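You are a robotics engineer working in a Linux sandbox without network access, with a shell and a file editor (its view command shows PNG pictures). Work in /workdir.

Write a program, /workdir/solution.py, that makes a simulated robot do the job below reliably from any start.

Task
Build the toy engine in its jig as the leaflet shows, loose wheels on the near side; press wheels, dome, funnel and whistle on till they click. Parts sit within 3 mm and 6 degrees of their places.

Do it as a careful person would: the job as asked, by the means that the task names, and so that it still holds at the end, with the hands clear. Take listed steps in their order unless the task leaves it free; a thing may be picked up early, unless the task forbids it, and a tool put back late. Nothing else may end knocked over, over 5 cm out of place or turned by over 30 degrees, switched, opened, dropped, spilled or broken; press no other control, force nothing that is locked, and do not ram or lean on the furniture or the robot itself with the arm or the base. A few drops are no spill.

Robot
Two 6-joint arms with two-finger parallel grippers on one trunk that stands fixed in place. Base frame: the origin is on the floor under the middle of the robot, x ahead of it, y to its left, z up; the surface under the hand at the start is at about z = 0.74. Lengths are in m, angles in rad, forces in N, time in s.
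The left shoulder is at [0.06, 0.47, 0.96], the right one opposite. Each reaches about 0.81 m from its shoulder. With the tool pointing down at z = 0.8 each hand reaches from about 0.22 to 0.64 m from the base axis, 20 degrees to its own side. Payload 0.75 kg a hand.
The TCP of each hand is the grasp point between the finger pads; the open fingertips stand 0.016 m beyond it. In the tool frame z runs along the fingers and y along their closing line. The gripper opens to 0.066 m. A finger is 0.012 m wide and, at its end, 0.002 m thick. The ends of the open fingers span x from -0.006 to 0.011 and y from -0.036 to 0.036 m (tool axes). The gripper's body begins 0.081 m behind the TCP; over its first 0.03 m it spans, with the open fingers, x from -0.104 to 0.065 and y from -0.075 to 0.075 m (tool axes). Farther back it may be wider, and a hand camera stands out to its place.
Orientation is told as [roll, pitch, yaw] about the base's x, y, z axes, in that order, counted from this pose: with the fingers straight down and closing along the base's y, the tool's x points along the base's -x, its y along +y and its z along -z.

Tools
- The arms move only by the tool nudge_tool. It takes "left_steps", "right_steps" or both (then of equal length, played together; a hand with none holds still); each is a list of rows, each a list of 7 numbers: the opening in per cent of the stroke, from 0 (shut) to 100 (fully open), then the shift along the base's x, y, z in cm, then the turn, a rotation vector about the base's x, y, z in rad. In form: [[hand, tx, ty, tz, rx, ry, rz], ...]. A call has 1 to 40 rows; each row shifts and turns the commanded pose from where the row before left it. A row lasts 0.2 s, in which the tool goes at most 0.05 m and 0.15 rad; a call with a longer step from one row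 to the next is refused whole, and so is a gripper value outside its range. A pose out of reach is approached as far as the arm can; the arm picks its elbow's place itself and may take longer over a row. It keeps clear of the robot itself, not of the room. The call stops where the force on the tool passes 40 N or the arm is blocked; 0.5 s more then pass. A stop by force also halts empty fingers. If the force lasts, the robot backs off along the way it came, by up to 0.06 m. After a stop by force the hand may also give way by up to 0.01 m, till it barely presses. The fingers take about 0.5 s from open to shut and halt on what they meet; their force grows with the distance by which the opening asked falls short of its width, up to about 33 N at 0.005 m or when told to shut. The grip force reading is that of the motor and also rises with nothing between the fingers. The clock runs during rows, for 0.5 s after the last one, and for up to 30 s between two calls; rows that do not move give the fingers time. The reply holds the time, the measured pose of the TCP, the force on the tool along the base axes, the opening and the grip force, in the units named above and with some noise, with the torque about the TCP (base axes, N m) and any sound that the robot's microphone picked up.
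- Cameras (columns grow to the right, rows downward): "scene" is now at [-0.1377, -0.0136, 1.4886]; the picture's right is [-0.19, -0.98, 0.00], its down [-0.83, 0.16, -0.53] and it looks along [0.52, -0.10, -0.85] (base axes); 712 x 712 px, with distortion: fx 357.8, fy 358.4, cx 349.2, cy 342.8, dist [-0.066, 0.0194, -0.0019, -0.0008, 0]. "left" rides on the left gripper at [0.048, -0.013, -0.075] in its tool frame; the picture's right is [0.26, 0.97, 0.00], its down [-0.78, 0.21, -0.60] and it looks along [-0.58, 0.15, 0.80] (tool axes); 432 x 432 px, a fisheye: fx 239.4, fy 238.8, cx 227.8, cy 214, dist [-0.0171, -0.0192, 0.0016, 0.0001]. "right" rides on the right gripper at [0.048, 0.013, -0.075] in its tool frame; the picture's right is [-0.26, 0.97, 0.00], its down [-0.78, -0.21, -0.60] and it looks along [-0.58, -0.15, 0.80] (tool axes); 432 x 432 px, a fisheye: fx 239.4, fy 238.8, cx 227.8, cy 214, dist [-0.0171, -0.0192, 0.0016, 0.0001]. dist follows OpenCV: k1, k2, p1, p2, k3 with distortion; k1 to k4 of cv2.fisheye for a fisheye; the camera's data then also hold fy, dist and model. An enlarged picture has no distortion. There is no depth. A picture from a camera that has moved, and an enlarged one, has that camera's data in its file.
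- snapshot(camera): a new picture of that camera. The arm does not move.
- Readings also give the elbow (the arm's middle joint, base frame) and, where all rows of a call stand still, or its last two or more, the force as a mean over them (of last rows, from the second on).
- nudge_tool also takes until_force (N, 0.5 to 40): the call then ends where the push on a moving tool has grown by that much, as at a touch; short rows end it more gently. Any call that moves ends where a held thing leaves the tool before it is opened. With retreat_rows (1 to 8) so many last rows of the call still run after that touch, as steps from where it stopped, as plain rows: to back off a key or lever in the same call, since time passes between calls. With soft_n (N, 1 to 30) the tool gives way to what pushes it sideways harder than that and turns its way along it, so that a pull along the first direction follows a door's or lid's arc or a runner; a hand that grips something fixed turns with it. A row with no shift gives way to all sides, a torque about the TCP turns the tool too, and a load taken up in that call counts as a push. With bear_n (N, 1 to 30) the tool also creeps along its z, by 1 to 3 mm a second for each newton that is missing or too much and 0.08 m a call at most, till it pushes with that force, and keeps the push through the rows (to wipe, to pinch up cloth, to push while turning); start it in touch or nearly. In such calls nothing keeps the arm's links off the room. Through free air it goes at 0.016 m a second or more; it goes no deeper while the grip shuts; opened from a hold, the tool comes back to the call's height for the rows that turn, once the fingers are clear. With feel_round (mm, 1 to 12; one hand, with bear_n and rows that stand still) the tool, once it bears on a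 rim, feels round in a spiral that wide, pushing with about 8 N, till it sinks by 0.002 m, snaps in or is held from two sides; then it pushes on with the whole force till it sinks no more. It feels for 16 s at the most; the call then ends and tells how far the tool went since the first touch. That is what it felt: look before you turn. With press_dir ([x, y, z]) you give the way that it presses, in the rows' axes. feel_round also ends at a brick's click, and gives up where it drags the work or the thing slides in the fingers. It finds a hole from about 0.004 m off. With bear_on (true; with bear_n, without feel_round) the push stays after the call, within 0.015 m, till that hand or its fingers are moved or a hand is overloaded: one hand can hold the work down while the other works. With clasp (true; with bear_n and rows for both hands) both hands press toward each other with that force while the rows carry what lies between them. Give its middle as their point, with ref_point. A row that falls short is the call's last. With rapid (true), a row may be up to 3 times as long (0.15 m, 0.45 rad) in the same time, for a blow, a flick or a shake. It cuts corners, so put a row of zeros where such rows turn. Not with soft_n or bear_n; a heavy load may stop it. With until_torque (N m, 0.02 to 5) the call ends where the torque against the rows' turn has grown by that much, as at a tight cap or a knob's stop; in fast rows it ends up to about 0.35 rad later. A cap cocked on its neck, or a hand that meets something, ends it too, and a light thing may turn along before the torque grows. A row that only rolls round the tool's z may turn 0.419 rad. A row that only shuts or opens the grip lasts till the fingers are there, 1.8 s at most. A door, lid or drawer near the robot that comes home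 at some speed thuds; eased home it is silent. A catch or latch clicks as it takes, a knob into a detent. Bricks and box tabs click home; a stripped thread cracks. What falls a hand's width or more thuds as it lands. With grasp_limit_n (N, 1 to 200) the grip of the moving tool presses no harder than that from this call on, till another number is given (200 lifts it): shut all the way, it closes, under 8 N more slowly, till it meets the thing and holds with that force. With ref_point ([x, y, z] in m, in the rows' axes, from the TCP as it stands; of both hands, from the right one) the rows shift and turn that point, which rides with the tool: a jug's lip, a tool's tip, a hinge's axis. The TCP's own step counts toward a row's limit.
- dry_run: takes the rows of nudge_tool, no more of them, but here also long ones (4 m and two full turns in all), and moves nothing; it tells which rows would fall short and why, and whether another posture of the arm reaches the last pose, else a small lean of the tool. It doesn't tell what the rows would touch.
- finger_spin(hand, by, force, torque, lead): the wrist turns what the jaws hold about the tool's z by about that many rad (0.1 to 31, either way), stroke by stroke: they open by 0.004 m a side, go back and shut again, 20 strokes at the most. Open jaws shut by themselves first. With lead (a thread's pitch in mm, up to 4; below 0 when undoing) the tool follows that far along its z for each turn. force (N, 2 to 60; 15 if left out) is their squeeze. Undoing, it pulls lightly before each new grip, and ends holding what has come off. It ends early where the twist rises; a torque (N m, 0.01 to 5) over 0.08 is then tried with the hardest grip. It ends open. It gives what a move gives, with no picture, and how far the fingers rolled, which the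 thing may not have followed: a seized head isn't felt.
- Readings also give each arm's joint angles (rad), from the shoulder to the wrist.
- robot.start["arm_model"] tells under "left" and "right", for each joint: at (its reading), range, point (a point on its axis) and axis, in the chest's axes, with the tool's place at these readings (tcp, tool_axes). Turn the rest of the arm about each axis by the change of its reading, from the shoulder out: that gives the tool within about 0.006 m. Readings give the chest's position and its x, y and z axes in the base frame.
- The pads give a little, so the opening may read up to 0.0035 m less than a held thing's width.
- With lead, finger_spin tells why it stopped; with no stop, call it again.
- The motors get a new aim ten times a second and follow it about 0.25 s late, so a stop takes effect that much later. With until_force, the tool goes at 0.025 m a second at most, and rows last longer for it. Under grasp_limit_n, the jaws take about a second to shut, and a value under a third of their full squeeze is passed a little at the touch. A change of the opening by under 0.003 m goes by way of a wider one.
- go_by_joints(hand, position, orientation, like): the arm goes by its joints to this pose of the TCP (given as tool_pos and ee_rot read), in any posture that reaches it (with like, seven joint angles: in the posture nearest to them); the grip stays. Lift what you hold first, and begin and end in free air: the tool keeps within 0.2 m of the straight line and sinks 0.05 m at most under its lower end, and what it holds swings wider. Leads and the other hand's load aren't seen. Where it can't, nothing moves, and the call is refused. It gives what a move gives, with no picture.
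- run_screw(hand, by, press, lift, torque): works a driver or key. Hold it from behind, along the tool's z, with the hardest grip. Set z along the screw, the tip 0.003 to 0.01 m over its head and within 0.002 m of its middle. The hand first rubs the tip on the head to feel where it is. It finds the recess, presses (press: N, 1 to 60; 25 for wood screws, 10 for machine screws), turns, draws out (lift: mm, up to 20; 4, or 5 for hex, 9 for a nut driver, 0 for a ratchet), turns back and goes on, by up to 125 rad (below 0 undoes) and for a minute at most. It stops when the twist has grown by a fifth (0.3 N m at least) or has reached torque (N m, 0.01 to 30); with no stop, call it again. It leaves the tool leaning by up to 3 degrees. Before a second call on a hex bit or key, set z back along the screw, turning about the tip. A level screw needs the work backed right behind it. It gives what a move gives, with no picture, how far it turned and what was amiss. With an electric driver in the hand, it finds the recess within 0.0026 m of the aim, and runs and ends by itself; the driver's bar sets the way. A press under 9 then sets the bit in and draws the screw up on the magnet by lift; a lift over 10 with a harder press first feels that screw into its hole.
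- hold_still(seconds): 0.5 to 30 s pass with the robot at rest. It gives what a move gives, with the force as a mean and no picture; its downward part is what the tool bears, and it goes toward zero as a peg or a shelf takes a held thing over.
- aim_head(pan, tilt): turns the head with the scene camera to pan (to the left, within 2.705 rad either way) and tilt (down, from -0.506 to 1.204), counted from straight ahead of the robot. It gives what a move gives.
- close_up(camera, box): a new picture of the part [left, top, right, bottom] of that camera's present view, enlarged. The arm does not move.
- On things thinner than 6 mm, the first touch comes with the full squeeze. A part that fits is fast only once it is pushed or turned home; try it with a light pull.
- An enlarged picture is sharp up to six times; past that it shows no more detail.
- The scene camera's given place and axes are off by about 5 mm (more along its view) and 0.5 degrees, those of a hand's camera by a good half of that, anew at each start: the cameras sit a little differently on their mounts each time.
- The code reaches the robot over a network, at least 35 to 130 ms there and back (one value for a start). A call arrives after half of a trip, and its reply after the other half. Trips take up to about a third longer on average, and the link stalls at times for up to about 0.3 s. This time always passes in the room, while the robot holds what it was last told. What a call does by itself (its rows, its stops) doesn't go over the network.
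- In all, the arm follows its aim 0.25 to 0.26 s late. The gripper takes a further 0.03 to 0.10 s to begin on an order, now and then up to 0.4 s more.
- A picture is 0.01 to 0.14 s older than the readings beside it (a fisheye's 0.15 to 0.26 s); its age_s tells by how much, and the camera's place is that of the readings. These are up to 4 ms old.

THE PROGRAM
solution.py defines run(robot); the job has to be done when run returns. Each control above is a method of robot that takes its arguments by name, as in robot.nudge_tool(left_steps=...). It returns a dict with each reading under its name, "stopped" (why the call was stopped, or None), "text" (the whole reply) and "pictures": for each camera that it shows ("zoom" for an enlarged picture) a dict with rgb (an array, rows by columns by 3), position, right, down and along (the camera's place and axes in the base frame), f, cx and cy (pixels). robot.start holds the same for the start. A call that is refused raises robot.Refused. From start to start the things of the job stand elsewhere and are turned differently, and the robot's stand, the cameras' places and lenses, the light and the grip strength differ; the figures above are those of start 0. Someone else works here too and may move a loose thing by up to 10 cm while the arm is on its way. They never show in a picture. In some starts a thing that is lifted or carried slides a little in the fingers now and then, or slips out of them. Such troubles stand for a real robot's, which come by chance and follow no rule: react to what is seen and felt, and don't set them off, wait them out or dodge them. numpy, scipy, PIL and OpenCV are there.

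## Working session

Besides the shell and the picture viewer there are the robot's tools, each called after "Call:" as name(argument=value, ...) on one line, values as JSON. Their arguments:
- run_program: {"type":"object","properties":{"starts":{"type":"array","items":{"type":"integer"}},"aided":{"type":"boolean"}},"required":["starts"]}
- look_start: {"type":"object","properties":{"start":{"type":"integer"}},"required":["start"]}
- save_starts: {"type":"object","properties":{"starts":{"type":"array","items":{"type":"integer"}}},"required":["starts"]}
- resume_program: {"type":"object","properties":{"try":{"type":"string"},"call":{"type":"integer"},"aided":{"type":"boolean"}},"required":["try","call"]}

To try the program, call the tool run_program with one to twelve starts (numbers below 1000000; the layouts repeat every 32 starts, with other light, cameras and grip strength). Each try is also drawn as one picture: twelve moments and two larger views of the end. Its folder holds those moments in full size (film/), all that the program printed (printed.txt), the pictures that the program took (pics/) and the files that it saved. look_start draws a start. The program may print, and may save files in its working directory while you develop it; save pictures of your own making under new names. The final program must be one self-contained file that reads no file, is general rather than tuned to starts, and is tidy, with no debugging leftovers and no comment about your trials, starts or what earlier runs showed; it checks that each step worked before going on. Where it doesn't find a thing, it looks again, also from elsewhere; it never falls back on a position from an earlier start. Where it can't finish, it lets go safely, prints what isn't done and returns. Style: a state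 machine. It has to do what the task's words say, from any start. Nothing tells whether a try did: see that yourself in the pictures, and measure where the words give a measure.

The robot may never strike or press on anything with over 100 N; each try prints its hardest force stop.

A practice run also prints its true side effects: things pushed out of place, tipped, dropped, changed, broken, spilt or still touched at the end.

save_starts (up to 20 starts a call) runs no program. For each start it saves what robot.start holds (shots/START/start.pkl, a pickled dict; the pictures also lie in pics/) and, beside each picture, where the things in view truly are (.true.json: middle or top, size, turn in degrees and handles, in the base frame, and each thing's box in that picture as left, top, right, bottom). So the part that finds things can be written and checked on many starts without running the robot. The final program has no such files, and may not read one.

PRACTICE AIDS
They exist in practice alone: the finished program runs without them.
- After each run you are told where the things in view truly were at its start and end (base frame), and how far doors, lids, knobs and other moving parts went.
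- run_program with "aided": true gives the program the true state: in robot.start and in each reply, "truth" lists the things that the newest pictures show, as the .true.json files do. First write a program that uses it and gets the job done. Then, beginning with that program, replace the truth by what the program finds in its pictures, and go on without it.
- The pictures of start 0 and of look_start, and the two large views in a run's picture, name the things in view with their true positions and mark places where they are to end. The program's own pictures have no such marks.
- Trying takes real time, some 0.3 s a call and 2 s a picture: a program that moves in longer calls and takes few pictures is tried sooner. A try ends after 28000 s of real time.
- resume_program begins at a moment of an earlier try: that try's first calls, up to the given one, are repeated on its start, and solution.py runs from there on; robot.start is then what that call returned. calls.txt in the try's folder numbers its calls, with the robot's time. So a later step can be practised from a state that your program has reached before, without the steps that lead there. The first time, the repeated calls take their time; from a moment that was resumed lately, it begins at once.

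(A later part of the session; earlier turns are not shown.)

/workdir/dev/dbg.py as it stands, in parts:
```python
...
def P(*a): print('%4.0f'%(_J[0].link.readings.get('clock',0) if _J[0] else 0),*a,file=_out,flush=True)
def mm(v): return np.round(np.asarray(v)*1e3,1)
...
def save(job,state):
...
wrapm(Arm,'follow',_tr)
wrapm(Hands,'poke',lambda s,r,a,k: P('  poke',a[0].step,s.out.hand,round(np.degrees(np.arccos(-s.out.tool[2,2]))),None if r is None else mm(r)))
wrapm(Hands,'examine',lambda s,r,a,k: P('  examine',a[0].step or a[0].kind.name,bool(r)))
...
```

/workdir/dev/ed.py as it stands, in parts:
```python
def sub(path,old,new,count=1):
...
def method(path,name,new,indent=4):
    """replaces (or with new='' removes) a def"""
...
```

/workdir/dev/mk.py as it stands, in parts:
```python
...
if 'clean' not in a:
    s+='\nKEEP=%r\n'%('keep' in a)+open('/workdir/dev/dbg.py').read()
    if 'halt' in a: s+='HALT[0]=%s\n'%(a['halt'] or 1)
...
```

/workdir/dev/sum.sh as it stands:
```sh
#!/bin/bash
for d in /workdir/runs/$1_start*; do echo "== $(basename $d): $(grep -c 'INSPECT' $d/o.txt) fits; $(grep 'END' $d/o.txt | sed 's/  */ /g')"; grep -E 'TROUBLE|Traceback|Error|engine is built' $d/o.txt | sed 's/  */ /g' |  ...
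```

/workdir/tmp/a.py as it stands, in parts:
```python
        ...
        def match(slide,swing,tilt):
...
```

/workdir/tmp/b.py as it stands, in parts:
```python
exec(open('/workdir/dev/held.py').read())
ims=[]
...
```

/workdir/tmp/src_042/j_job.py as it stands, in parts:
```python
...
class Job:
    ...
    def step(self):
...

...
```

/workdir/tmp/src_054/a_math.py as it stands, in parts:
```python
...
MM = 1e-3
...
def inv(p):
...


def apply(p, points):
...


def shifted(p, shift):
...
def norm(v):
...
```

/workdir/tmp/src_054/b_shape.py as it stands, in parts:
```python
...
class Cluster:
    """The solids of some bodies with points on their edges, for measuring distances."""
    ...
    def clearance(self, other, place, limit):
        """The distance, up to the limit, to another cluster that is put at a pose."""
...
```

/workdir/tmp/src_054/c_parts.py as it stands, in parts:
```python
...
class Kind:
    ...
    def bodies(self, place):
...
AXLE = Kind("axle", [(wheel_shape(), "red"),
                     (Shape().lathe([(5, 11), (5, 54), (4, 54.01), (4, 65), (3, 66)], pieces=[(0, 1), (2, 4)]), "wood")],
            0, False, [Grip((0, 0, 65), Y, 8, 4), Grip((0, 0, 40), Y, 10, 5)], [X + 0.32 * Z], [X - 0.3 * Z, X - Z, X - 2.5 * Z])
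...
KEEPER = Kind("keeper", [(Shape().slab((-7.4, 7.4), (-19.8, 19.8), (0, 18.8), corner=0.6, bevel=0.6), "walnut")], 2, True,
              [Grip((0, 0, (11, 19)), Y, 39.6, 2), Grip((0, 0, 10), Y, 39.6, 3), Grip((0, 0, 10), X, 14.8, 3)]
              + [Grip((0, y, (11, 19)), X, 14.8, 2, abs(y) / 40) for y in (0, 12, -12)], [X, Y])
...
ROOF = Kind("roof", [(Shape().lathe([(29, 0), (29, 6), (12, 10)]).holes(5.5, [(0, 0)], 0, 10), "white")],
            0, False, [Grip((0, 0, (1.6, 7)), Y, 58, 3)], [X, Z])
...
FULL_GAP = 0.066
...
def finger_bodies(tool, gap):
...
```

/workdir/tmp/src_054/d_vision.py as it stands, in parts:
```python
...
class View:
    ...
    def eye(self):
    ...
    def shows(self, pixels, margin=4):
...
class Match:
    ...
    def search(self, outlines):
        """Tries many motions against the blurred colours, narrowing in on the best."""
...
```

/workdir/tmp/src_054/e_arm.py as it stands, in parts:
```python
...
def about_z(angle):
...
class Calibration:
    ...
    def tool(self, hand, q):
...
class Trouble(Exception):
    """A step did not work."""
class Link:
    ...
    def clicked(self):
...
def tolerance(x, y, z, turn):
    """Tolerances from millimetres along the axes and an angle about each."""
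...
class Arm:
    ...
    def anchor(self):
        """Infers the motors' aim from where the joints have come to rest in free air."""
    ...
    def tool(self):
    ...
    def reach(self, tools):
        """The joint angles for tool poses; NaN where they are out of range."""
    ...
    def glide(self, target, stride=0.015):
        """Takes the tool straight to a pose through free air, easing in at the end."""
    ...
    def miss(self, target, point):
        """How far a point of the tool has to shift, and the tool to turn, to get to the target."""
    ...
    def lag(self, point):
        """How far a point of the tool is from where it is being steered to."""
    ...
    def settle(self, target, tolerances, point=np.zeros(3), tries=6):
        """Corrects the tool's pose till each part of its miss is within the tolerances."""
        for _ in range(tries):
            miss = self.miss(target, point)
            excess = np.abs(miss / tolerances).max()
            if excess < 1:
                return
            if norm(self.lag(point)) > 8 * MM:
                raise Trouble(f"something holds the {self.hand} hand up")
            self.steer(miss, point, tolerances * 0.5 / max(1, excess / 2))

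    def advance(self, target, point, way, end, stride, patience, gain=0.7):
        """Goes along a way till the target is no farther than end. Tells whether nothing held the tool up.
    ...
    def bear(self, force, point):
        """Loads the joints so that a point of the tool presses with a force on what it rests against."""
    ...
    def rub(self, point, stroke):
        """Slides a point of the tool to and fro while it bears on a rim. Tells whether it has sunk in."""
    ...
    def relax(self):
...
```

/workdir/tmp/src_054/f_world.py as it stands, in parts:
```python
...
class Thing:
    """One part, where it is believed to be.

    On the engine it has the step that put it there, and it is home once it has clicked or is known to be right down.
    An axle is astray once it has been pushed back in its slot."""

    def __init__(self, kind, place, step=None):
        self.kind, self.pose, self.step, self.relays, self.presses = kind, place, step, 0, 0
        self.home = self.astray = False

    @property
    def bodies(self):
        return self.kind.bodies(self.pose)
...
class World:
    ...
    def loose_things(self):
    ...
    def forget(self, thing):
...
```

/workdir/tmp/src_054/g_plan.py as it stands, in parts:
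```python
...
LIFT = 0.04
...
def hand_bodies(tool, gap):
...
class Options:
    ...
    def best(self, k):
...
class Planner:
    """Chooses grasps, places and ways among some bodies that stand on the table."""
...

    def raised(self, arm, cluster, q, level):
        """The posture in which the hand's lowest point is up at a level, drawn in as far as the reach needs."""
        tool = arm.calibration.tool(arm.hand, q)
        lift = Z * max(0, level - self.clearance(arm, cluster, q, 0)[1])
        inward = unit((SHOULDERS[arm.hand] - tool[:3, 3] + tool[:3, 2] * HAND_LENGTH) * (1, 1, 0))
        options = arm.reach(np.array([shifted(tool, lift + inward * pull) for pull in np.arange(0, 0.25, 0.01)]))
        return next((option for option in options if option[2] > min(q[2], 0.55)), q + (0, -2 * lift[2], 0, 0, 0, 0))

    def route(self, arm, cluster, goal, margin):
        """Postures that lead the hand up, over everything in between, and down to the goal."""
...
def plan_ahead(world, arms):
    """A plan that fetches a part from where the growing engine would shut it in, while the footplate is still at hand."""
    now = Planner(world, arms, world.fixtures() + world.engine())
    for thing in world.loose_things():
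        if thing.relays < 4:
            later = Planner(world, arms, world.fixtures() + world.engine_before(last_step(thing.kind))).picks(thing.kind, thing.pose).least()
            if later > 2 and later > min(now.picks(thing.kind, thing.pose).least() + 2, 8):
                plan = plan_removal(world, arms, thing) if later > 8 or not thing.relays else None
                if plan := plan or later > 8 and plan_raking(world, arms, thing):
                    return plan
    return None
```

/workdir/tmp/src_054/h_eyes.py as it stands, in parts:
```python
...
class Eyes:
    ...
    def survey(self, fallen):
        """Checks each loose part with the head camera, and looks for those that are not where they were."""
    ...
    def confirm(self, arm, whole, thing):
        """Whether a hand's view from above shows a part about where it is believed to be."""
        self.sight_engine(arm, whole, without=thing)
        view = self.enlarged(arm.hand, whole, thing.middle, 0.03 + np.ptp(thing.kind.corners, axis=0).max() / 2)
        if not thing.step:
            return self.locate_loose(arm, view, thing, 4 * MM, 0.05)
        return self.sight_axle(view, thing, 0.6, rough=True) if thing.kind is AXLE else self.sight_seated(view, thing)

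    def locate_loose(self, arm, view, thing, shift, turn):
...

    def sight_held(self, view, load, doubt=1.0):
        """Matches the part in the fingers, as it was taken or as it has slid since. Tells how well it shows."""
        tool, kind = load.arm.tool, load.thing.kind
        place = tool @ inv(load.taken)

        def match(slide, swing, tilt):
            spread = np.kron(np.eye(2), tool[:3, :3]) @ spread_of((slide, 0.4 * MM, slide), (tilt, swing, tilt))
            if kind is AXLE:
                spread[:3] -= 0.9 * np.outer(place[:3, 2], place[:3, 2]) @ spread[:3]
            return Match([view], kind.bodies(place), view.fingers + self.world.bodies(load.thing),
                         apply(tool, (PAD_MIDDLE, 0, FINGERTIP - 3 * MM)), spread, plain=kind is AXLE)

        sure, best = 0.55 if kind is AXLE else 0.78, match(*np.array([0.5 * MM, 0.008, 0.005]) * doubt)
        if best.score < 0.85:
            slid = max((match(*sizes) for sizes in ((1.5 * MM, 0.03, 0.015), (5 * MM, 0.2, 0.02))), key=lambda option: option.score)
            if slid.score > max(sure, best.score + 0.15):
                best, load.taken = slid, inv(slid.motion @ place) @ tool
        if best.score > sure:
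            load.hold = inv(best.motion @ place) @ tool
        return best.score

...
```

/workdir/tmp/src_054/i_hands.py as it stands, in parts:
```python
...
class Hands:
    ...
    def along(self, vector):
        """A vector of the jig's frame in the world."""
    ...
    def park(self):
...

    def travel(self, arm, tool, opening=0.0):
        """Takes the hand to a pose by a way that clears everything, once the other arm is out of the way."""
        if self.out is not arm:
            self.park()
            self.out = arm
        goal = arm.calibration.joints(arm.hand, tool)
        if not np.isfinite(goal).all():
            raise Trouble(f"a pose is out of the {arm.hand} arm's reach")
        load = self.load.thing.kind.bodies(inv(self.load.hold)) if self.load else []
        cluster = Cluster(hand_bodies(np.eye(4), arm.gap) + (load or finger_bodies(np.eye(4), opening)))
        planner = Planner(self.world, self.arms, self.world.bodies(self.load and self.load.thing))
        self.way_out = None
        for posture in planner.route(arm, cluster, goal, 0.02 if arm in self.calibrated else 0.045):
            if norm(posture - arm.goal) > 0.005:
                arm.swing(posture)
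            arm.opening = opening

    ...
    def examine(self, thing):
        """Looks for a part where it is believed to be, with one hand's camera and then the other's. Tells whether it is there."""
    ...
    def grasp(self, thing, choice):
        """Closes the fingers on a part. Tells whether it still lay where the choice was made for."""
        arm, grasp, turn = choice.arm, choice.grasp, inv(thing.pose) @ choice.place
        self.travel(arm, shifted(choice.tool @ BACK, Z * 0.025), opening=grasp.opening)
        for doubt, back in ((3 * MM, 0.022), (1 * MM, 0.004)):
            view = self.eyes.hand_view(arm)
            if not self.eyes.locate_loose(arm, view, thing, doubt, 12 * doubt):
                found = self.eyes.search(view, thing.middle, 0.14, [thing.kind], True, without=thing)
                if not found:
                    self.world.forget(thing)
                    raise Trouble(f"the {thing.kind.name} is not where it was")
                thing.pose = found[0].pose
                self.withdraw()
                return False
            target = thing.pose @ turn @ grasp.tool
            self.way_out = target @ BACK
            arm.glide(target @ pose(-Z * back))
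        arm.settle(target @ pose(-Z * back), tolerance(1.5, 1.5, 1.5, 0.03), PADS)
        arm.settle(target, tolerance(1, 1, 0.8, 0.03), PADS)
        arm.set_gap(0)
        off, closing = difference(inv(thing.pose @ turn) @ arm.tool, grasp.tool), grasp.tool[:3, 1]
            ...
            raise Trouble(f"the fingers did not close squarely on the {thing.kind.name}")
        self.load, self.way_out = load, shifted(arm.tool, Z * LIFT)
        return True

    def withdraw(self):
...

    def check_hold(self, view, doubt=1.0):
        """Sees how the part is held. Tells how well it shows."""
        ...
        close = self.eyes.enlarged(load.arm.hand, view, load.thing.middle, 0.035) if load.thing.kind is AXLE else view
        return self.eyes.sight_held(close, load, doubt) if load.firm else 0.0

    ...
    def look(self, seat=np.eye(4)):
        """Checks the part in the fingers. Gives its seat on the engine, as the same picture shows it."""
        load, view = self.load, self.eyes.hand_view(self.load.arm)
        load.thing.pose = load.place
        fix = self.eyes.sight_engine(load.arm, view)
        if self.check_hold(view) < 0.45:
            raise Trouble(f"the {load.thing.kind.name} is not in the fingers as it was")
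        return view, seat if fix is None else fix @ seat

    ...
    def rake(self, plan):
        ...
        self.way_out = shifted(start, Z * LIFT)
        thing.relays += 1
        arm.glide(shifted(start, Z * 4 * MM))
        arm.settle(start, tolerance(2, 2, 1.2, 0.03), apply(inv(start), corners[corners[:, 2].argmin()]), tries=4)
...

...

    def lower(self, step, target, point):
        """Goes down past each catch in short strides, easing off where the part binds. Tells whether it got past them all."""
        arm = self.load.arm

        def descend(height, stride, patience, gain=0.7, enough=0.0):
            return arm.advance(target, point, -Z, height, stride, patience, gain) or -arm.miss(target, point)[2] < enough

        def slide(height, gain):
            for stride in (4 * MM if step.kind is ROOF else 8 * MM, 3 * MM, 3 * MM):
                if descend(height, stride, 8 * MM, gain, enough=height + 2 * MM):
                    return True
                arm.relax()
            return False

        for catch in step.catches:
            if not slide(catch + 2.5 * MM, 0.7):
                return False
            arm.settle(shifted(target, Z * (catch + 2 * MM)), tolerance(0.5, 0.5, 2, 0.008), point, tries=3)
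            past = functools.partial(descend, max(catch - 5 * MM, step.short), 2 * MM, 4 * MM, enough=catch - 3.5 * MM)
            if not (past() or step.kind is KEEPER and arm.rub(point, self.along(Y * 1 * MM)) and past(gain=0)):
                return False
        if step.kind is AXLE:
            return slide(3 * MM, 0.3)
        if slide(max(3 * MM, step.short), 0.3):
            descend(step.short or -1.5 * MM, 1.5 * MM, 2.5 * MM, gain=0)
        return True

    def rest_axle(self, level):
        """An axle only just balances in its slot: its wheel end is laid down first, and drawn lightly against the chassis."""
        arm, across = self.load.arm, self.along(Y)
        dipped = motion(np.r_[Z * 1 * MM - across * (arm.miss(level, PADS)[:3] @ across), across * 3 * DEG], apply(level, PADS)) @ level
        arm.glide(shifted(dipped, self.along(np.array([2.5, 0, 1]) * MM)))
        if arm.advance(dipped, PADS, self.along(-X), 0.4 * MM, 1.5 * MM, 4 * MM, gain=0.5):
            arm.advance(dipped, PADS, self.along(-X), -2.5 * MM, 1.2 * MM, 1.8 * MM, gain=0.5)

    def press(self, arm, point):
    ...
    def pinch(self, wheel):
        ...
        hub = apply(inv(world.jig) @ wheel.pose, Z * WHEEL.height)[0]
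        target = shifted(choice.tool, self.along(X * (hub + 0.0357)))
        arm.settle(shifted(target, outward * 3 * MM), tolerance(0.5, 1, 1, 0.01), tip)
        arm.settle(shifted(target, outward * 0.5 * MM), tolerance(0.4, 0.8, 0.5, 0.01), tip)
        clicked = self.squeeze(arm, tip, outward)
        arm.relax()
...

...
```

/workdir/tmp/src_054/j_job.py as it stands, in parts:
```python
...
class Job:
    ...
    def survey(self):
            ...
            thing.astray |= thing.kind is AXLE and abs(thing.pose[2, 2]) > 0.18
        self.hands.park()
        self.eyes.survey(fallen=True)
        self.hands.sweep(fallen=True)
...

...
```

```bash
cd /workdir; bash dev/sum.sh 054 8
```

```text
== 054_start0: 22 fits; 2392 END calls 1861 views 333 real 2010 cpu 146
 985 TROUBLE the wheel at +52 mm does not show
1172 TROUBLE the axle for the wheel at +52 mm does not show
1560 TROUBLE something holds the right hand up
2234 TROUBLE something holds the right hand up
== 054_start1: 6 fits;  882 END calls 619 views 145 real 864 cpu 77
 845 TROUBLE the wheel at +0 mm does not go home
 882 Traceback (most recent call last):
AttributeError: 'NoneType' object has no attribute 'hand'
== 054_start10: 19 fits; 1857 END calls 1503 views 230 real 1644 cpu 97
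== 054_start11: 19 fits; 1675 END calls 1410 views 231 real 1607 cpu 100
 225 TROUBLE the axle is not where it was
== 054_start13: 19 fits; 1780 END calls 1452 views 245 real 1594 cpu 98
1026 TROUBLE the keeper is not in the fingers as it was
1260 TROUBLE something holds the right hand up
== 054_start14: 19 fits; 1592 END calls 1274 views 206 real 1512 cpu 83
== 054_start15: 22 fits; 2501 END calls 1995 views 322 real 2249 cpu 142
 890 TROUBLE the wheel at -52 mm does not show
1068 TROUBLE the axle for the wheel at -52 mm does not show
1696 TROUBLE the keeper at -52 mm does not go in
== 054_start2: 19 fits; 1939 END calls 1592 views 247 real 1717 cpu 114
 918 TROUBLE the keeper has slid too far in the fingers
1211 TROUBLE the buffer beam at -110 mm does not go in
== 054_start4: 19 fits; 1602 END calls 1341 views 210 real 1484 cpu 89
== 054_start7: 19 fits; 1846 END calls 1424 views 265 real 1663 cpu 108
 238 TROUBLE the axle is not where it was
 615 TROUBLE the axle for the wheel at -52 mm does not show
== 054_start8: 6 fits; 1413 END calls 972 views 229 real 1206 cpu 147
 306 TROUBLE the left arm was stopped: stopped in row 8 (left hand): the held thing left the tool; the commanded pose is now the measured one
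 390 TROUBLE something holds the left hand up
 987 TROUBLE something holds the right hand up
1133 TROUBLE the wheel is not where it was
1240 TROUBLE the wheel is not where it was
1413 TROUBLE something holds the right hand up
== 054_start9: 14 fits; 2143 END calls 1573 views 330 real 1784 cpu 160
 183 TROUBLE the axle is not where it was
 946 TROUBLE the wheel at +52 mm does not show
1153 TROUBLE the axle for the wheel at +52 mm does not show
1446 TROUBLE the wheel at +52 mm does not show
1646 TROUBLE the axle for the wheel at +52 mm does not show
2143 TROUBLE the keeper has slid too far in the fingers
```

```bash
cd /workdir; cat > tmp/e.py <<'EOF'
import sys; sys.path.insert(0,'/workdir/dev')
from ed import *
sub('/workdir/dev/dbg.py',"P('  poke',a[0].step,s.out.hand,round(np.degrees(np.arccos(-s.out.tool[2,2]))),None if r is None else mm(r))","P('  poke',a[0].step,None if r is None else (s.out.hand,round(np.degrees(np.arccos(-s.out.tool[2,2]))),mm(r)))")
# 1 pinch
sub('i',"X * (hub + 0.0357)","X * (hub + 0.0372)")
sub('i',"clicked = self.squeeze(arm, tip, outward)","clicked = self.squeeze(arm, target, tip, outward)")
method('i','squeeze','''
    def squeeze(self, arm, target, tip, outward):
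        """Bears on the tread, dragging the fingertip so that it keeps its place, and closes. Tells whether it has clicked."""
        def strayed(way):
            return (apply(arm.tool, tip * (1, arm.gap / FULL_GAP, 1)) - apply(target, tip)) @ way / MM

        def on_tread():
            return strayed(outward) > -4 and -3.5 < strayed(far) < 4

        self.link.clicked()
        far, opening = self.along(X), arm.gap - 7.5 * MM
        for bearing, drag in ((2.5, 0), (5, 2.5), (8, 4.5), (12, 4.5), (16, 4.5)):
            if strayed(outward) < -4:
                return False
            arm.bear(-outward * bearing - far * np.clip(drag + 1.5 * strayed(far), -3, min(bearing, 9)), tip)
        for grip, bearing, push in ((12, 16, 0), (12, 21, 2), (16, 21, 2)):
            for action in (functools.partial(arm.set_gap, opening, grip), functools.partial(arm.bear, -outward * bearing + far * push, tip)):
                if on_tread():
                    action()
                if self.link.clicked():
                    return True
        return False
''')
# 2 lift
sub('i',"""        self.load, self.way_out = load, shifted(arm.tool, Z * LIFT)
        return True
""","""        self.load = load
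        self.way_out = Planner(self.world, self.arms, self.world.bodies(thing)).lifted(arm, self.carried(arm))
        return True
""")
sub('i',"""        load = self.load.thing.kind.bodies(inv(self.load.hold)) if self.load else []
        cluster = Cluster(hand_bodies(np.eye(4), arm.gap) + (load or finger_bodies(np.eye(4), opening)))
""","")
sub('i',"planner.route(arm, cluster, goal,","planner.route(arm, self.carried(arm, opening), goal,")
sub('i',"""    def travel(self, arm, tool, opening=0.0):""",'''    def carried(self, arm, opening=0.0):
        """The hand, with the part that it holds or else also with its fingers as they are about to open."""
        load = self.load.thing.kind.bodies(inv(self.load.hold)) if self.load else finger_bodies(np.eye(4), opening)
        return Cluster(hand_bodies(np.eye(4), arm.gap) + load)

    def travel(self, arm, tool, opening=0.0):''')
sub('g',"""    def raised(self, arm, cluster, q, level):""",'''    def lifted(self, arm, cluster):
        """The pose to which the hand lifts what it has taken: straight up, or aslant if something hangs over it."""
        def room(lift):
            tools = np.array([shifted(arm.tool, lift * share) for share in np.linspace(0.25, 1, 7)])
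            return min(self.obstacles.clearance(cluster, tool, 2.5 * MM) for tool in tools) - np.isnan(arm.reach(tools)).any()

        slants = [about_z(heading) @ X * length for length in (0.02, 0.045) for heading in np.arange(8) * np.pi / 4]
        lifts = [Z * LIFT] + ([Z * LIFT + slant for slant in slants] if room(Z * LIFT) < 0.5 * MM else [])
        return shifted(arm.tool, max(lifts, key=lambda lift: room(lift) - 0.03 * norm(lift)))

    def raised(self, arm, cluster, q, level):''')
EOF
python3 tmp/e.py; grep -n "def clearance" -A32 src/b_shape.py; grep -n "holds the" -B12 runs/054_start0/o.txt | sed 's/  */ /g' | cut -c1-160 | head -60
```

```text
148:    def clearance(self, other, place, limit):
149-        """The distance, up to the limit, to another cluster that is put at a pose."""
150-        centres, back = apply(place, other.centres), inv(place)
151-        gaps = cdist(self.centres, centres) - self.radii[:, None] - other.radii
152-        for mine in np.flatnonzero(gaps.min(1) < limit):
153-            near = np.flatnonzero((gaps[mine] < limit) & (self.outside(mine, centres) - other.radii < limit))
154-            if len(near):
155-                own = apply(back, self.clouds[mine])
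156-                limit = min([limit, self.outside(mine, apply(place, np.concatenate([other.clouds[k] for k in near]))).min()]
157-                            + [other.outside(k, own).min() for k in near])
158-        return limit
159-
160-
689-1516 held v234 0.97 n 53 0.97 [ 0.5 0.9 -0.9 -8.2 -37.1 -1. ] gap 38.8
690-1525 engine v235 0.77/344 [ 0.5 -0.7 -0.1]
691-1525 held v235 0.87 n 61 0.87 [ 0.5 1.1 -1.1 -5. -0.3 1.4] gap 38.8
692-1528 engine v236 0.74/329 [ 0.2 -0.7 0.2]
693-1528 held v236 0.84 0.81 0.81 n 60 0.84 [-0. 0.7 0.1 -1.5 -2.6 -0.4] gap 38.8
694-1529 adv True n 1 end 21.5 miss [ 0.9 -0.4 -21.5 4.5 6.7 -9. ] lag [-0.7 0.1 0.1]
695-1530 settle n 1 [-0.1 0.3 0.6 1.5 0.9 6.7]
696-1532 adv False n 3 end 14.0 miss [ -0.9 0. -20. -8.6 3.7 4.6] lag [ 0.8 -0.3 5. ]
697-1534 bear [-0. -0. -3.5] moved [-0. -0.1 0.2] F [4.0, 1.9, -1.1]
698-1550 engine v237 0.73/326 [ 0.3 -0.7 0.1]
699-1550 held v237 0.83 0.81 0.84 n 57 0.83 [ 0.8 1. -1.8 -7.7 1.5 7.4] gap 38.8
700-1560 adv False n 11 end 21.5 miss [ -2.3 -0.8 -21.8 -16. 8.3 15. ] lag [ 2.1 0.4 10.4]
701:1560 TROUBLE something holds the right hand up
--
948-2208 adv True n 4 end 3.0 miss [-0.6 0.1 -2.4 -2.6 2.2 1.7] lag [ 0.8 -0. 1.3]
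949-2211 adv False n 4 end -1.5 miss [-1.7 -0.2 -0. -5.3 6.9 0.1] lag [1.9 0.3 4.9]
950-2214 gap 66.0 -> 66.3
951-2215 INSPECT call 1711 real 1836
952-2215 TRUE the roof at +78 mm [(array([ 2., -4., 0.]), 0, 133.0)]
953-2216 engine v304 0.90/417 [ 1. 0.5 -0.2]
954-2216 locate roof v304 1.00/86 True [ 1.6 0.5 -0.2 0. 0. 0. ]
955-2216 PLAN s1713 [the dome at -26 mm] dome at [ 275. -351.] right lean 12>12 w 28.0 cost 0.3+0.9 FIT 1s
956-2216 PICK call 1713 real 1838
957-2226 locate dome v305 1.00/38 True [-1.8 0.3 -0.5 0. 0. 0. ]
958-2228 locate dome v306 1.00/50 True [-0.1 -0.3 0.5 0. 0. 0. ]
959-2230 settle n 0 [-0.1 -0.8 -0.6 -4.4 3.8 -3.6]
960:2234 TROUBLE something holds the right hand up
```

```bash
cd /workdir; for s in 13 8; do grep -n "holds the" -B5 runs/054_start$s/o.txt | sed 's/  */ /g' | cut -c1-150; done
```

```text
587-1234 PLAN s969 [the buffer beam at -110 mm] buffer beam at [295. 96.] right lean 12>12 w 58.0 cost 0.2+0.1 FIT 0s
588-1234 PICK call 969 real 1067
589-1252 locate buffer beam v179 1.00/62 True [ 0.2 -0.8 -0.7 0. -0. 2.1]
590-1255 locate buffer beam v180 1.00/78 True [-0. 0.2 -0.1 0. 0. -2.6]
591-1256 settle n 1 [-0.5 -0.7 -0.2 -4.7 -0.3 2.4]
592:1260 TROUBLE something holds the right hand up
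79- 382 settle n 3 [ 1.1 -0.1 1.6 -0.8 -2.1 -5.9]
80- 386 adv True n 5 end 42.0 miss [ -1.2 0.7 -42.2 2.8 4.5 -4.5] lag [ 2.4 -1.5 6.4]
81- 389 AX #210 31/21/90 - - ['fit', 'lower', 'advance']
82- 390 AX #211 31/13/90 - - ['fit', 'lower', 'advance']
83- 390 adv True n 4 end 13.5 miss [ -0.1 0.6 -13.5 -1.1 4.9 -4.4] lag [ 2.9 -3.5 8.6]
84: 390 TROUBLE something holds the left hand up
--
450- 980 T set [ 21.6 82.3 -40.4 60.1] [(-2, 777, 100), (-34, 770, 101)]
451- 984 adv True n 5 end 7.0 miss [ 0.6 -0.7 -7.3 -4.8 1.5 -3.1] lag [0. 1.4 2.2]
452- 985 engine v166 0.78/476 [-0.2 -0.1 -0.2]
453- 985 locate wheel v166 0.53/46 True [-4. -1. -0.3 0. 0. 0. ]
454- 987 AX #749 31/0/90 31/0/90 32/4/99 ['pinch', 'pinch', 'settle']
455: 987 TROUBLE something holds the right hand up
--
537-1410 adv True n 8 end 7.0 miss [-0.9 0.6 -7.3 -1.6 5.5 3.4] lag [ 0.7 -0.1 3.2]
538-1412 AX #970 31/0/90 31/0/90 32/4/99 ['press', 'pinch', 'pinch']
539-1412 engine v229 0.77/462 [-0.5 -0.1 -0.2]
540-1412 locate wheel v229 0.53/45 True [-4.2 -0.9 -0.3 0. 0. 0. ]
541-1413 AX #972 31/0/90 31/0/90 32/4/100 ['pinch', 'pinch', 'settle']
542:1413 TROUBLE something holds the right hand up
```

```bash
cd /workdir; ls runs/054_start13 | head -20; sed -n 975,990p runs/054_start13/calls.txt | cut -c1-260; sed -n 1718,1730p runs/054_start0/calls.txt | cut -c1-260
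```

```text
calls.txt
film
film.png
o.txt
pics
printed.txt
s0076.pkl
s0087.pkl
s0129.pkl
s0141.pkl
s0217.pkl
s0229.pkl
s0305.pkl
s0317.pkl
s0366.pkl
s0380.pkl
s0436.pkl
s0469.pkl
s0487.pkl
s0527.pkl
975 1252.0 s hold_still
976 1252.0 s snapshot
977 1253.5 s nudge_tool
978 1254.6 s hold_still
979 1254.7 s snapshot
980 1255.7 s nudge_tool
981 1256.5 s nudge_tool
982 1257.3 s nudge_tool
983 1258.1 s nudge_tool
984 1258.9 s nudge_tool
985 1259.7 s nudge_tool
986 1260.4 s nudge_tool
987 1261.8 s nudge_tool
988 1263.5 s nudge_tool
989 1270.5 s nudge_tool
990 1270.5 s snapshot
1718 2225.8 s snapshot
1719 2227.3 s nudge_tool
1720 2228.5 s hold_still
1721 2228.6 s snapshot
1722 2229.7 s nudge_tool
1723 2230.6 s nudge_tool
1724 2231.4 s nudge_tool
1725 2232.3 s nudge_tool
1726 2233.1 s nudge_tool
1727 2234.0 s nudge_tool
1728 2235.4 s nudge_tool
1729 2237.1 s nudge_tool
1730 2240.9 s nudge_tool
```

```bash
cd /workdir; cat > tmp/e.py <<'EOF'
import sys; sys.path.insert(0,'/workdir/dev')
from ed import *
sub('e',"""            if excess < 1:
                return
            if norm(self.lag(point)) > 8 * MM:
                raise Trouble(f"something holds the {self.hand} hand up")
""","""            held_up = norm(self.lag(point)) > 8 * MM
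            if excess < 1 or held_up and norm(miss[:3]) < 3 * MM:
                return
            if held_up:
                raise Trouble(f"something holds the {self.hand} hand up")
""")
method('i','lower','''
    def lower(self, step, target, point):
        """Goes down past each catch in short strides, easing off where the part binds. Tells whether it got past them all."""
        arm = self.load.arm

        def height():
            return -arm.miss(target, point)[2]

        def slide(end, gain, free=False):
            for stride in (4 * MM if step.kind is ROOF else 8 * MM, 3 * MM, 3 * MM):
                if arm.advance(target, point, -Z, end, stride, 8 * MM, gain):
                    if free:
                        arm.anchor()
                    return True
                nearly = height() < end + 2 * MM
                arm.relax()
                if nearly:
                    return True
            return False

        def past(catch, gain=0.7):
            return arm.advance(target, point, -Z, max(catch - 5 * MM, step.short), 2 * MM, 4 * MM, gain) or height() < catch - 3.5 * MM

        for catch in step.catches:
            if not slide(catch + 2.5 * MM, 0.7, free=catch == step.catches[0] or step.kind is AXLE):
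                return False
            arm.settle(shifted(target, Z * (catch + 2 * MM)), tolerance(0.5, 0.5, 2, 0.008), point, tries=3)
            if not (past(catch) or step.kind is KEEPER and arm.rub(point, self.along(Y * 1 * MM)) and past(catch, gain=0)):
                return False
        if step.kind is AXLE:
            return slide(3 * MM, 0.3)
        if slide(max(3 * MM, step.short), 0.3):
            arm.advance(target, point, -Z, step.short or -1.5 * MM, 1.5 * MM, 2.5 * MM, gain=0)
        return True
''')
# 3 pushed
sub('f',"self.home = self.astray = False","self.home = self.astray = self.pushed = False")
sub('f',"An axle is astray once it has been pushed back in its slot.","An axle is astray once it has been pushed back in its slot; a pushed part has not been seen since it was raked.")
sub('i',"        thing.relays += 1\n        arm.glide(shifted(start, Z * 4 * MM))","        thing.relays, thing.pushed = thing.relays + 1, True\n        arm.glide(shifted(start, Z * 4 * MM))")
sub('j',"""        self.hands.park()
        self.eyes.survey(fallen=True)""","""        for thing in world.loose_things():
            if thing.pushed and not self.hands.examine(thing):
                world.things.remove(thing)
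            thing.pushed = False
        self.hands.park()
        self.eyes.survey(fallen=True)""")
sub('h',"            return self.locate_loose(arm, view, thing, 4 * MM, 0.05)\n","            return self.locate_loose(arm, view, thing, 4 * MM, 0.05) or self.refind(whole, thing)\n")
sub('h',"""    def sight_held(self, view, load, doubt=1.0):
        \"\"\"Matches the part in the fingers, as it was taken or as it has slid since. Tells how well it shows.\"\"\"
""",'''    def refind(self, view, thing):
        """Searches for a loose part around where it was believed to be. Tells whether it shows."""
        for found in self.search(view, thing.middle, 0.14, [thing.kind], True, without=thing):
            thing.pose = found.pose
            return True
        return False

    def sight_held(self, view, load, doubt=1.0, wary=False):
        """Matches the part in the fingers, as it was taken or as it has slid since. Tells how well it shows.

        When wary, nothing but a plain slide changes the hold."""
''')
sub('h',"""        if best.score < 0.85:
            slid = max((match(*sizes) for sizes in ((1.5 * MM, 0.03, 0.015), (5 * MM, 0.2, 0.02))), key=lambda option: option.score)
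            if slid.score > max(sure, best.score + 0.15):
                best, load.taken = slid, inv(slid.motion @ place) @ tool
        if best.score > sure:
""","""        if best.score < (0.55 if wary else 0.85):
            slid = max((match(*sizes) for sizes in ((1.5 * MM, 0.03, 0.015), (5 * MM, 0.2, 0.02))), key=lambda option: option.score)
            if slid.score > max(0.88 if wary else sure, best.score + 0.15):
                best, load.taken, wary = slid, inv(slid.motion @ place) @ tool, False
        if best.score > sure and not wary:
""")
sub('i',"""                found = self.eyes.search(view, thing.middle, 0.14, [thing.kind], True, without=thing)
                if not found:
                    self.world.forget(thing)
                    raise Trouble(f"the {thing.kind.name} is not where it was")
                thing.pose = found[0].pose
""","""                if not self.eyes.refind(view, thing):
                    self.world.forget(thing)
                    raise Trouble(f"the {thing.kind.name} is not where it was")
""")
sub('i',"def check_hold(self, view, doubt=1.0):","def check_hold(self, view, doubt=1.0, wary=False):")
sub('i',"self.eyes.sight_held(close, load, doubt) if","self.eyes.sight_held(close, load, doubt, wary) if")
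sub('i',"""        \"\"\"Checks the part in the fingers. Gives its seat on the engine, as the same picture shows it.\"\"\"
""",'''        """Checks the part in the fingers. Gives its seat on the engine, as the same picture shows it.

        A keeper is hard to make out here, since its sides mirror the wood."""
''')
sub('i',"""        if self.check_hold(view) < 0.45:
            raise Trouble(f"the {load.thing.kind.name} is not in""","""        wary = load.thing.kind is KEEPER
        if self.check_hold(view, wary=wary) < (0.33 if wary else 0.45):
            raise Trouble(f"the {load.thing.kind.name} is not in""")
EOF
python3 tmp/e.py; awk '/buffer beam at -110 mm\]/{p=1} p' runs/054_start2/o.txt | head -64 | sed 's/  */ /g; s/\[ /[/g' | cut -c1-140
```

```text
1072 PLAN s839 [the buffer beam at -110 mm] buffer beam at [513. 130.] left lean 24>24 w 58.0 cost 0.7+1.6 FIT 0s
1072 PICK call 839 real 955
1084 locate buffer beam v161 1.00/60 True [-0.8 -0.1 -0.6 0. -0. -9. ]
1086 locate buffer beam v162 1.00/78 True [-0.1 0.2 -0.1 0. 0. -0.5]
1088 settle n 0 [-0.5 0.9 -0.2 0.9 3.3 2.1]
1092 settle n 6 [0.8 -1.3 1.7 7.7 -11.1 -1.6]
1094 gap 0.0 -> 57.1
1095 FIT call 856 real 968
1096 held v163 1.00 n 95 1.00 [0.3 -0. -3.6 0.4 -1.7 1.5] gap 57.1
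1105 engine v164 0.85/323 [0.1 0.7 0.3]
1105 held v164 0.82 0.82 0.82 n 93 0.82 [-0.1 0. 0.1 1.4 -2.2 0.1] gap 57.1
1108 engine v165 0.80/326 [-0.2 0.6 0. ]
1108 held v165 0.88 n 94 0.88 [-0.1 0. 0.3 -1.1 -1. 2.3] gap 57.1
1109 adv True n 1 end 22.5 miss [0.4 0.4 -20.3 -9.7 -3.6 3.6] lag [-1.2 -0.8 -2. ]
1111 settle n 3 [-0.2 -0.2 1. -6.9 -8.9 4.1]
1114 adv True n 4 end 15.0 miss [0.7 -0. -14.6 -5.6 -7. -0.8] lag [-1. -0. -1.3]
1117 settle n 3 [-1.1 0.2 -0.5 -5.3 3.9 1.2]
1120 adv False n 4 end 10.0 miss [-0.6 3. -14.2 10. 3.2 -1.8] lag [-0.1 -2.7 3.1]
1123 adv True n 2 end 0.0 miss [0.5 -0.2 -0.6 -7.8 3.2 1.1] lag [-1. 0.4 -2.8]
1124 engine v166 0.85/325 [-0.2 0.6 0.4]
1124 held v166 0.88 n 94 0.88 [-0.1 0. 0.4 -0.9 -1.2 1.9] gap 57.1
1127 adv True n 3 end 22.5 miss [-0.4 0.6 -21.4 0.8 0. -4.2] lag [0.3 -0.4 2.6]
1130 settle n 3 [-1.3 -0.6 0.4 -6.1 2.3 1.1]
1132 adv True n 3 end 15.0 miss [1.1 0.2 -14.7 -3.9 -8.5 -0.6] lag [-2.3 1.1 -2.2]
1134 settle n 3 [1.5 0.3 0.6 -5.4 -8.4 8.3]
1138 adv False n 5 end 10.0 miss [-0.1 2.8 -14. 7. 3.2 -1.3] lag [-0.1 -3.2 6.3]
1140 adv True n 1 end 0.0 miss [-0.1 0.1 -0.1 1.4 3. 1.3] lag [-0.3 -1.2 2.5]
1142 engine v167 0.81/321 [0.2 0.4 0.1]
1142 held v167 0.88 n 94 0.88 [-0. 0. 0.2 0.2 -1.8 1.4] gap 57.1
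1143 adv True n 1 end 22.5 miss [-1. 0.3 -21.6 -4.8 -2.9 -0.2] lag [0.5 0.9 -2.1]
1145 settle n 3 [-1.2 -0.1 0.3 -9.6 -4.6 1.8]
1149 adv True n 4 end 15.0 miss [0.1 -0.7 -13.4 -6.5 -5.6 -0.3] lag [0. 1. -2.6]
1151 settle n 3 [-0.7 -0.6 1.3 -8.4 -9.1 0.4]
1154 adv False n 4 end 10.0 miss [-2.5 1.2 -14.5 4.1 0.4 2. ] lag [2.4 -1. 4.4]
1158 adv True n 3 end 0.0 miss [0.4 -1.5 -0.2 -3. -5.1 0.8] lag [-0.3 0.9 -2.4]
1160 engine v168 0.84/325 [0.1 0.4 0.3]
1160 held v168 0.87 n 94 0.87 [-0.1 0. 0.4 -1.7 -1.2 1.9] gap 57.1
1162 adv True n 2 end 22.5 miss [-0.6 -0.1 -22.1 -3.5 3.3 -10. ] lag [0.3 0.2 0.6]
1164 settle n 3 [1.2 0.3 0.1 -5. -1.2 -3.1]
1168 adv True n 5 end 15.0 miss [-0.6 0.1 -13.9 3.1 1.7 -3.7] lag [0.7 -0.6 1.8]
1171 settle n 3 [0.7 -0.6 2.2 -4.2 -6.3 2.9]
1173 adv False n 3 end 10.0 miss [-1.9 0.5 -14. 0.2 3.3 -4.1] lag [1.4 -0.6 3.8]
1176 adv True n 2 end 0.0 miss [0.6 -0.6 0.2 -2.3 -1.6 0.3] lag [0.3 -0. -0.4]
1178 engine v169 0.83/323 [0. 0.4 0.4]
1178 held v169 0.87 n 94 0.87 [-0.1 0. 0.4 -0.3 -1.4 1.6] gap 57.1
1180 adv True n 2 end 22.5 miss [1.1 0.4 -20.5 1.5 5.1 -6.6] lag [-0.8 -0.3 1. ]
1182 settle n 3 [-2.3 -0.6 -0.8 3.2 13.5 -0.3]
1185 adv True n 4 end 15.0 miss [-0.2 1. -14.2 7.2 3.7 -3.1] lag [-0.1 -0.5 0.9]
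1188 settle n 3 [0.2 0.2 -0.7 3.4 -1.4 4. ]
1191 adv False n 4 end 10.0 miss [-1.1 0.3 -14.1 8.5 3.1 -1.8] lag [0.5 -0.7 7.1]
1193 adv True n 2 end 0.0 miss [0.1 -0.1 -0.9 1. -0.8 -0.7] lag [0.7 -0.5 2.8]
1195 engine v170 0.83/326 [-0.1 0.4 0.2]
1195 held v170 0.88 n 94 0.88 [-0. 0. 0.4 -0.6 -1.2 2.8] gap 57.1
1198 settle n 3 [0.5 -0.4 0.8 -10.1 -3.6 13.1]
1201 adv True n 4 end 15.0 miss [1.1 0. -14.2 -3.4 -8.1 3. ] lag [-1.5 0.3 -2.3]
1204 settle n 3 [0.3 -1.2 0.9 -12.1 -8.2 6.9]
1208 adv False n 5 end 10.0 miss [-0. 2. -14. 2.7 -1.5 -2.8] lag [-0. -1.9 5.2]
1211 adv True n 2 end 0.0 miss [2.2 -1. -0. -7.1 -4.8 3.1] lag [-2.6 0.5 -3.4]
1211 TROUBLE the buffer beam at -110 mm does not go in
1211 RECOVER call 993 real 1073
1223 held v171 0.99 n 94 0.99 [-0.1 0. 0.2 -2. -4.7 -1.7] gap 57.1
1227 adv False n 4 end -1.5 miss [-0.2 -0.3 -1.3 0.6 -1.4 -1.4] lag [-0.7 0.4 4.3]
1230 gap 66.0 -> 65.7
1232 locate buffer beam v172 1.00/76 True [0.4 0.9 1.6 0. -0. -4.2]
```

```bash
cd /workdir; python3 -c "
from PIL import Image
d='runs/054_start2/'
ims=[Image.open(d+'v%03d.jpg'%n).crop((150,200,560,600)).resize((615,600)) for n in (162,163,165)]
m=Image.new('RGB',(1845,600)); [m.paste(im,(615*k,0)) for k,im in enumerate(ims)]; m.save('tmp/m.png')"; grep -h "held" runs/054_start*/o.txt -B1 | grep -A1 "FIT call" | grep held | awk '{for(i=1;i<=NF;i++) if($i ~ /^\[/){s=""; for(j=i;j<=NF;j++) s=s" "$j; print s; break}}' | tr -d '[]' | awk '{printf "%s,%s,%s(%s) ",$1,$2,$3,$NF} END{print ""}' | fold -w 200 | head -30
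```

```text
-0.8,-0.5,0.2(6.6) -0.3,0.3,0.(6.7) 0.,-0.2,0.2(6.8) 0.6,0.1,0.(42.9) 0.5,0.1,-0.3(41.0) 1.1,0.1,-0.5(42.5) -0.1,-0.6,0.1(6.2) 0.5,0.1,-0.2(42.9) -0.1,0.6,0.3(6.5) -1.1,-0.2,-0.(42.3) -0.5,-0.1,-0.8(3
8.5) 0.5,0.9,-0.9(38.8) -1.4,0.,1.1(38.9) 0.,0.7,-0.4(38.8) -1.3,-0.1,-0.1(56.7) -0.1,-0.2,0.8(56.8) 0.1,-0.1,-0.2(57.3) 0.,0.,0.(48.8) 0.2,0.4,-0.8(48.5) 0.4,-0.2,0.(51.6) -0.5,-0.1,-0.3(56.5) 0.9,-0
.3,-1.5(25.7) 0.2,0.2,0.1(32.5) 0.6,-0.3,-0.3(18.3) -0.5,-0.1,-0.7(6.6) -0.4,0.2,-0.5(6.1) 0.7,-0.1,1.1(6.5) -0.1,-0.,-0.5(41.3) 0.7,0.2,0.4(41.4) 0.,0.,0.4(42.7) -0.8,0.9,-0.9(6.6) -0.4,1.1,-0.3(6.7)
 -0.,1.1,0.3(6.5) 0.,-0.2,-0.2(42.8) 0.2,-0.2,0.2(41.5) 0.4,-0.1,0.6(42.8) -0.8,-0.1,0.6(39.0) 0.7,-0.,0.1(39.0) -0.8,-0.2,-0.(38.8) 0.3,-0.2,-1.5(57.0) -1.5,-0.3,0.3(57.0) -1.4,-0.3,-0.2(57.2) 0.1,-0
.1,0.1(48.8) 0.3,0.1,-0.4(48.5) 1.1,-0.1,-0.3(51.4) 0.8,-0.2,0.6(56.8) 0.3,-0.2,-1.1(26.8) -0.8,-0.3,0.5(32.0) 0.7,-0.1,0.1(18.5) -0.4,0.8,-0.7(6.3) 0.1,0.5,0.3(6.8) -0.2,0.3,0.3(6.6) 1.4,0.1,0.8(41.2
) 0.1,0.2,0.5(41.4) 0.,0.2,0.6(42.7) -0.9,0.3,0.9(39.0) -0.9,0.5,2.(39.0) -1.,0.6,1.1(39.1) -1.4,0.4,0.5(56.9) 0.1,0.4,0.1(57.0) -1.5,0.3,0.2(57.0) -0.2,0.2,0.5(49.0) -0.4,0.2,-0.3(49.0) -0.1,0.4,0.1(
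51.2) 0.1,-0.1,0.1(54.5) 0.3,-0.,0.2(26.1) -0.6,1.2,-0.7(32.6) 1.6,0.2,-0.6(18.3) 0.,0.6,-0.3(6.3) -0.,0.3,0.1(6.2) 0.1,1.1,0.3(6.4) 0.1,-0.,-0.3(42.7) 0.4,0.2,-0.3(41.3) -0.3,0.3,-0.4(40.5) 0.3,0.,0.
3(14.3) 0.9,-0.,-0.6(14.4) 0.,0.1,0.6(39.0) -0.6,0.,2.3(38.7) -0.1,0.1,-0.3(56.9) -0.9,-0.1,0.1(56.8) -0.5,0.,-0.2(57.1) 0.4,0.2,-0.8(49.2) 0.4,0.4,-1.(48.7) 0.1,0.2,-0.1(51.4) 10.7,-0.5,3.9(54.1) 0.7
,0.,-0.9(25.9) 0.4,0.1,0.2(32.4) 0.8,0.2,0.4(18.5) 0.1,0.9,-0.2(6.4) -0.5,0.3,0.1(6.2) -0.1,0.3,0.2(6.2) 0.4,0.2,-0.5(41.4) -0.7,0.1,-0.9(42.8) 0.7,0.,0.5(42.1) -1.4,-0.3,-0.1(38.7) 0.4,-0.,0.8(39.0) 
-1.3,0.,0.7(38.9) 0.4,0.,-0.8(56.7) 0.3,0.2,-0.(57.0) 0.2,0.1,-0.1(57.4) 0.7,-0.1,-0.5(49.0) -1.1,0.,0.(48.7) 0.3,-0.2,0.2(51.2) 1.7,-0.,-0.3(54.1) -0.,-0.2,-1.2(26.7) 0.3,0.9,-0.1(31.2) 0.6,0.1,-0.2(
18.9) -0.2,0.5,-0.4(6.9) -0.3,0.3,0.(6.7) -0.,0.1,0.1(6.7) 0.,0.1,0.5(41.0) 0.5,0.1,0.3(42.1) 0.5,0.1,0.1(42.6) -0.1,-0.8,-0.1(6.6) 1.,0.1,-0.4(42.0) 0.2,-0.7,0.2(6.5) -0.2,0.1,-0.3(43.0) 0.8,-0.1,0.4
(14.5) -1.,0.3,0.9(14.6) 0.3,0.1,0.4(38.9) 0.6,-0.2,2.1(39.2) -1.4,0.2,0.5(56.9) 0.,-0.3,-0.3(56.9) -0.5,-0.2,-0.3(57.5) 0.5,-0.1,-0.2(49.3) -0.7,0.3,-0.3(48.7) 0.4,0.2,-0.1(51.4) 3.5,-0.1,3.6(54.2) 0
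.2,-0.4,-0.1(26.8) -1.,0.4,-0.1(32.2) 1.7,0.1,-1.4(18.7) 0.1,0.4,0.2(6.5) -0.,0.4,-0.1(6.5) 0.,0.4,0.3(6.9) 0.1,-0.2,0.2(42.0) 0.3,-0.1,0.2(42.5) -0.,0.,0.8(41.2) -1.4,0.2,0.2(38.7) 0.1,-0.6,-0.4(39.0
) 1.5,0.4,-3.2(14.1) -0.4,0.,0.6(38.7) -0.2,0.1,0.4(57.2) 0.3,-0.,-3.6(57.1) -0.3,-0.1,-0.1(57.1) 0.1,-0.,-0.3(57.3) 0.1,-0.1,-0.3(49.1) -1.7,0.2,-0.5(48.7) 0.2,0.3,0.(51.3) 1.,0.1,0.6(56.8) 0.1,0.2,-
0.4(26.5) -1.2,0.8,0.1(31.6) 1.6,0.2,-1.3(18.6) -0.9,1.2,0.9(6.4) 0.,1.3,0.1(6.5) 0.8,-0.8,1.(6.3) -0.3,-0.,0.3(42.7) -0.2,-0.,-0.1(42.6) 0.9,0.1,-0.1(42.5) 0.4,-0.6,1.(14.4) -0.6,-0.4,-0.(14.4) -2.9,
-0.1,-1.1(38.9) 1.,-0.1,0.7(57.0) 0.2,0.1,0.6(56.9) -1.7,-0.1,-0.5(57.0) 0.4,-0.2,0.5(48.8) 0.2,-0.2,-1.1(48.5) 0.1,0.,-0.5(51.3) -0.2,0.,0.2(54.4) 0.5,-0.,-1.(26.2) 0.7,0.9,-0.(31.4) -0.4,0.,-0.2(18.
9) -0.4,0.5,-0.6(6.6) -0.1,0.8,0.2(6.6) -0.3,0.4,0.1(6.4) 0.,-0.2,0.5(41.0) 0.8,-0.2,0.4(42.6) 0.3,-0.,0.5(41.1) 0.1,-0.3,0.5(40.8) -0.9,0.1,0.8(38.7) -0.8,-0.2,2.5(38.8) -1.8,-0.,1.5(38.9) 0.9,-0.1,0
.6(56.8) 0.4,-0.,0.6(56.6) 0.1,-0.,-0.1(57.3) 0.1,0.1,-0.(48.9) -0.3,-0.1,-0.9(48.5) -0.9,0.1,-1.(51.1) 0.3,0.1,0.4(56.6) 0.2,0.,-0.1(26.7) 0.3,0.2,0.5(31.5) -0.9,-0.,0.3(18.8) -0.4,0.3,-0.3(6.7) -0.1
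,0.9,-0.3(6.8) -0.5,0.8,-0.6(6.2) -0.2,-0.3,0.1(6.7) 0.5,-0.1,0.5(41.2) -0.1,-0.2,0.(42.6) 1.3,0.1,-0.4(40.8) -0.3,0.1,-0.4(6.5) -0.2,0.3,0.(6.4) -0.4,0.4,-0.1(6.5) 0.3,-0.,-0.3(42.3) -0.3,0.1,0.4(42.
5) -0.,-0.1,-0.5(43.1) 0.1,0.4,0.3(6.5) 2.5,-0.2,0.6(41.2) -0.4,-0.1,-0.1(6.5) -0.1,-0.1,0.1(43.0) 0.4,0.3,0.5(6.7) 0.,-0.1,-0.5(42.4) 0.6,0.6,0.9(6.4) 0.1,-0.1,0.(42.1) -0.5,-0.1,0.4(14.5) -1.2,-0.1,
1.2(39.0) 0.7,-0.1,0.4(38.9) 
```

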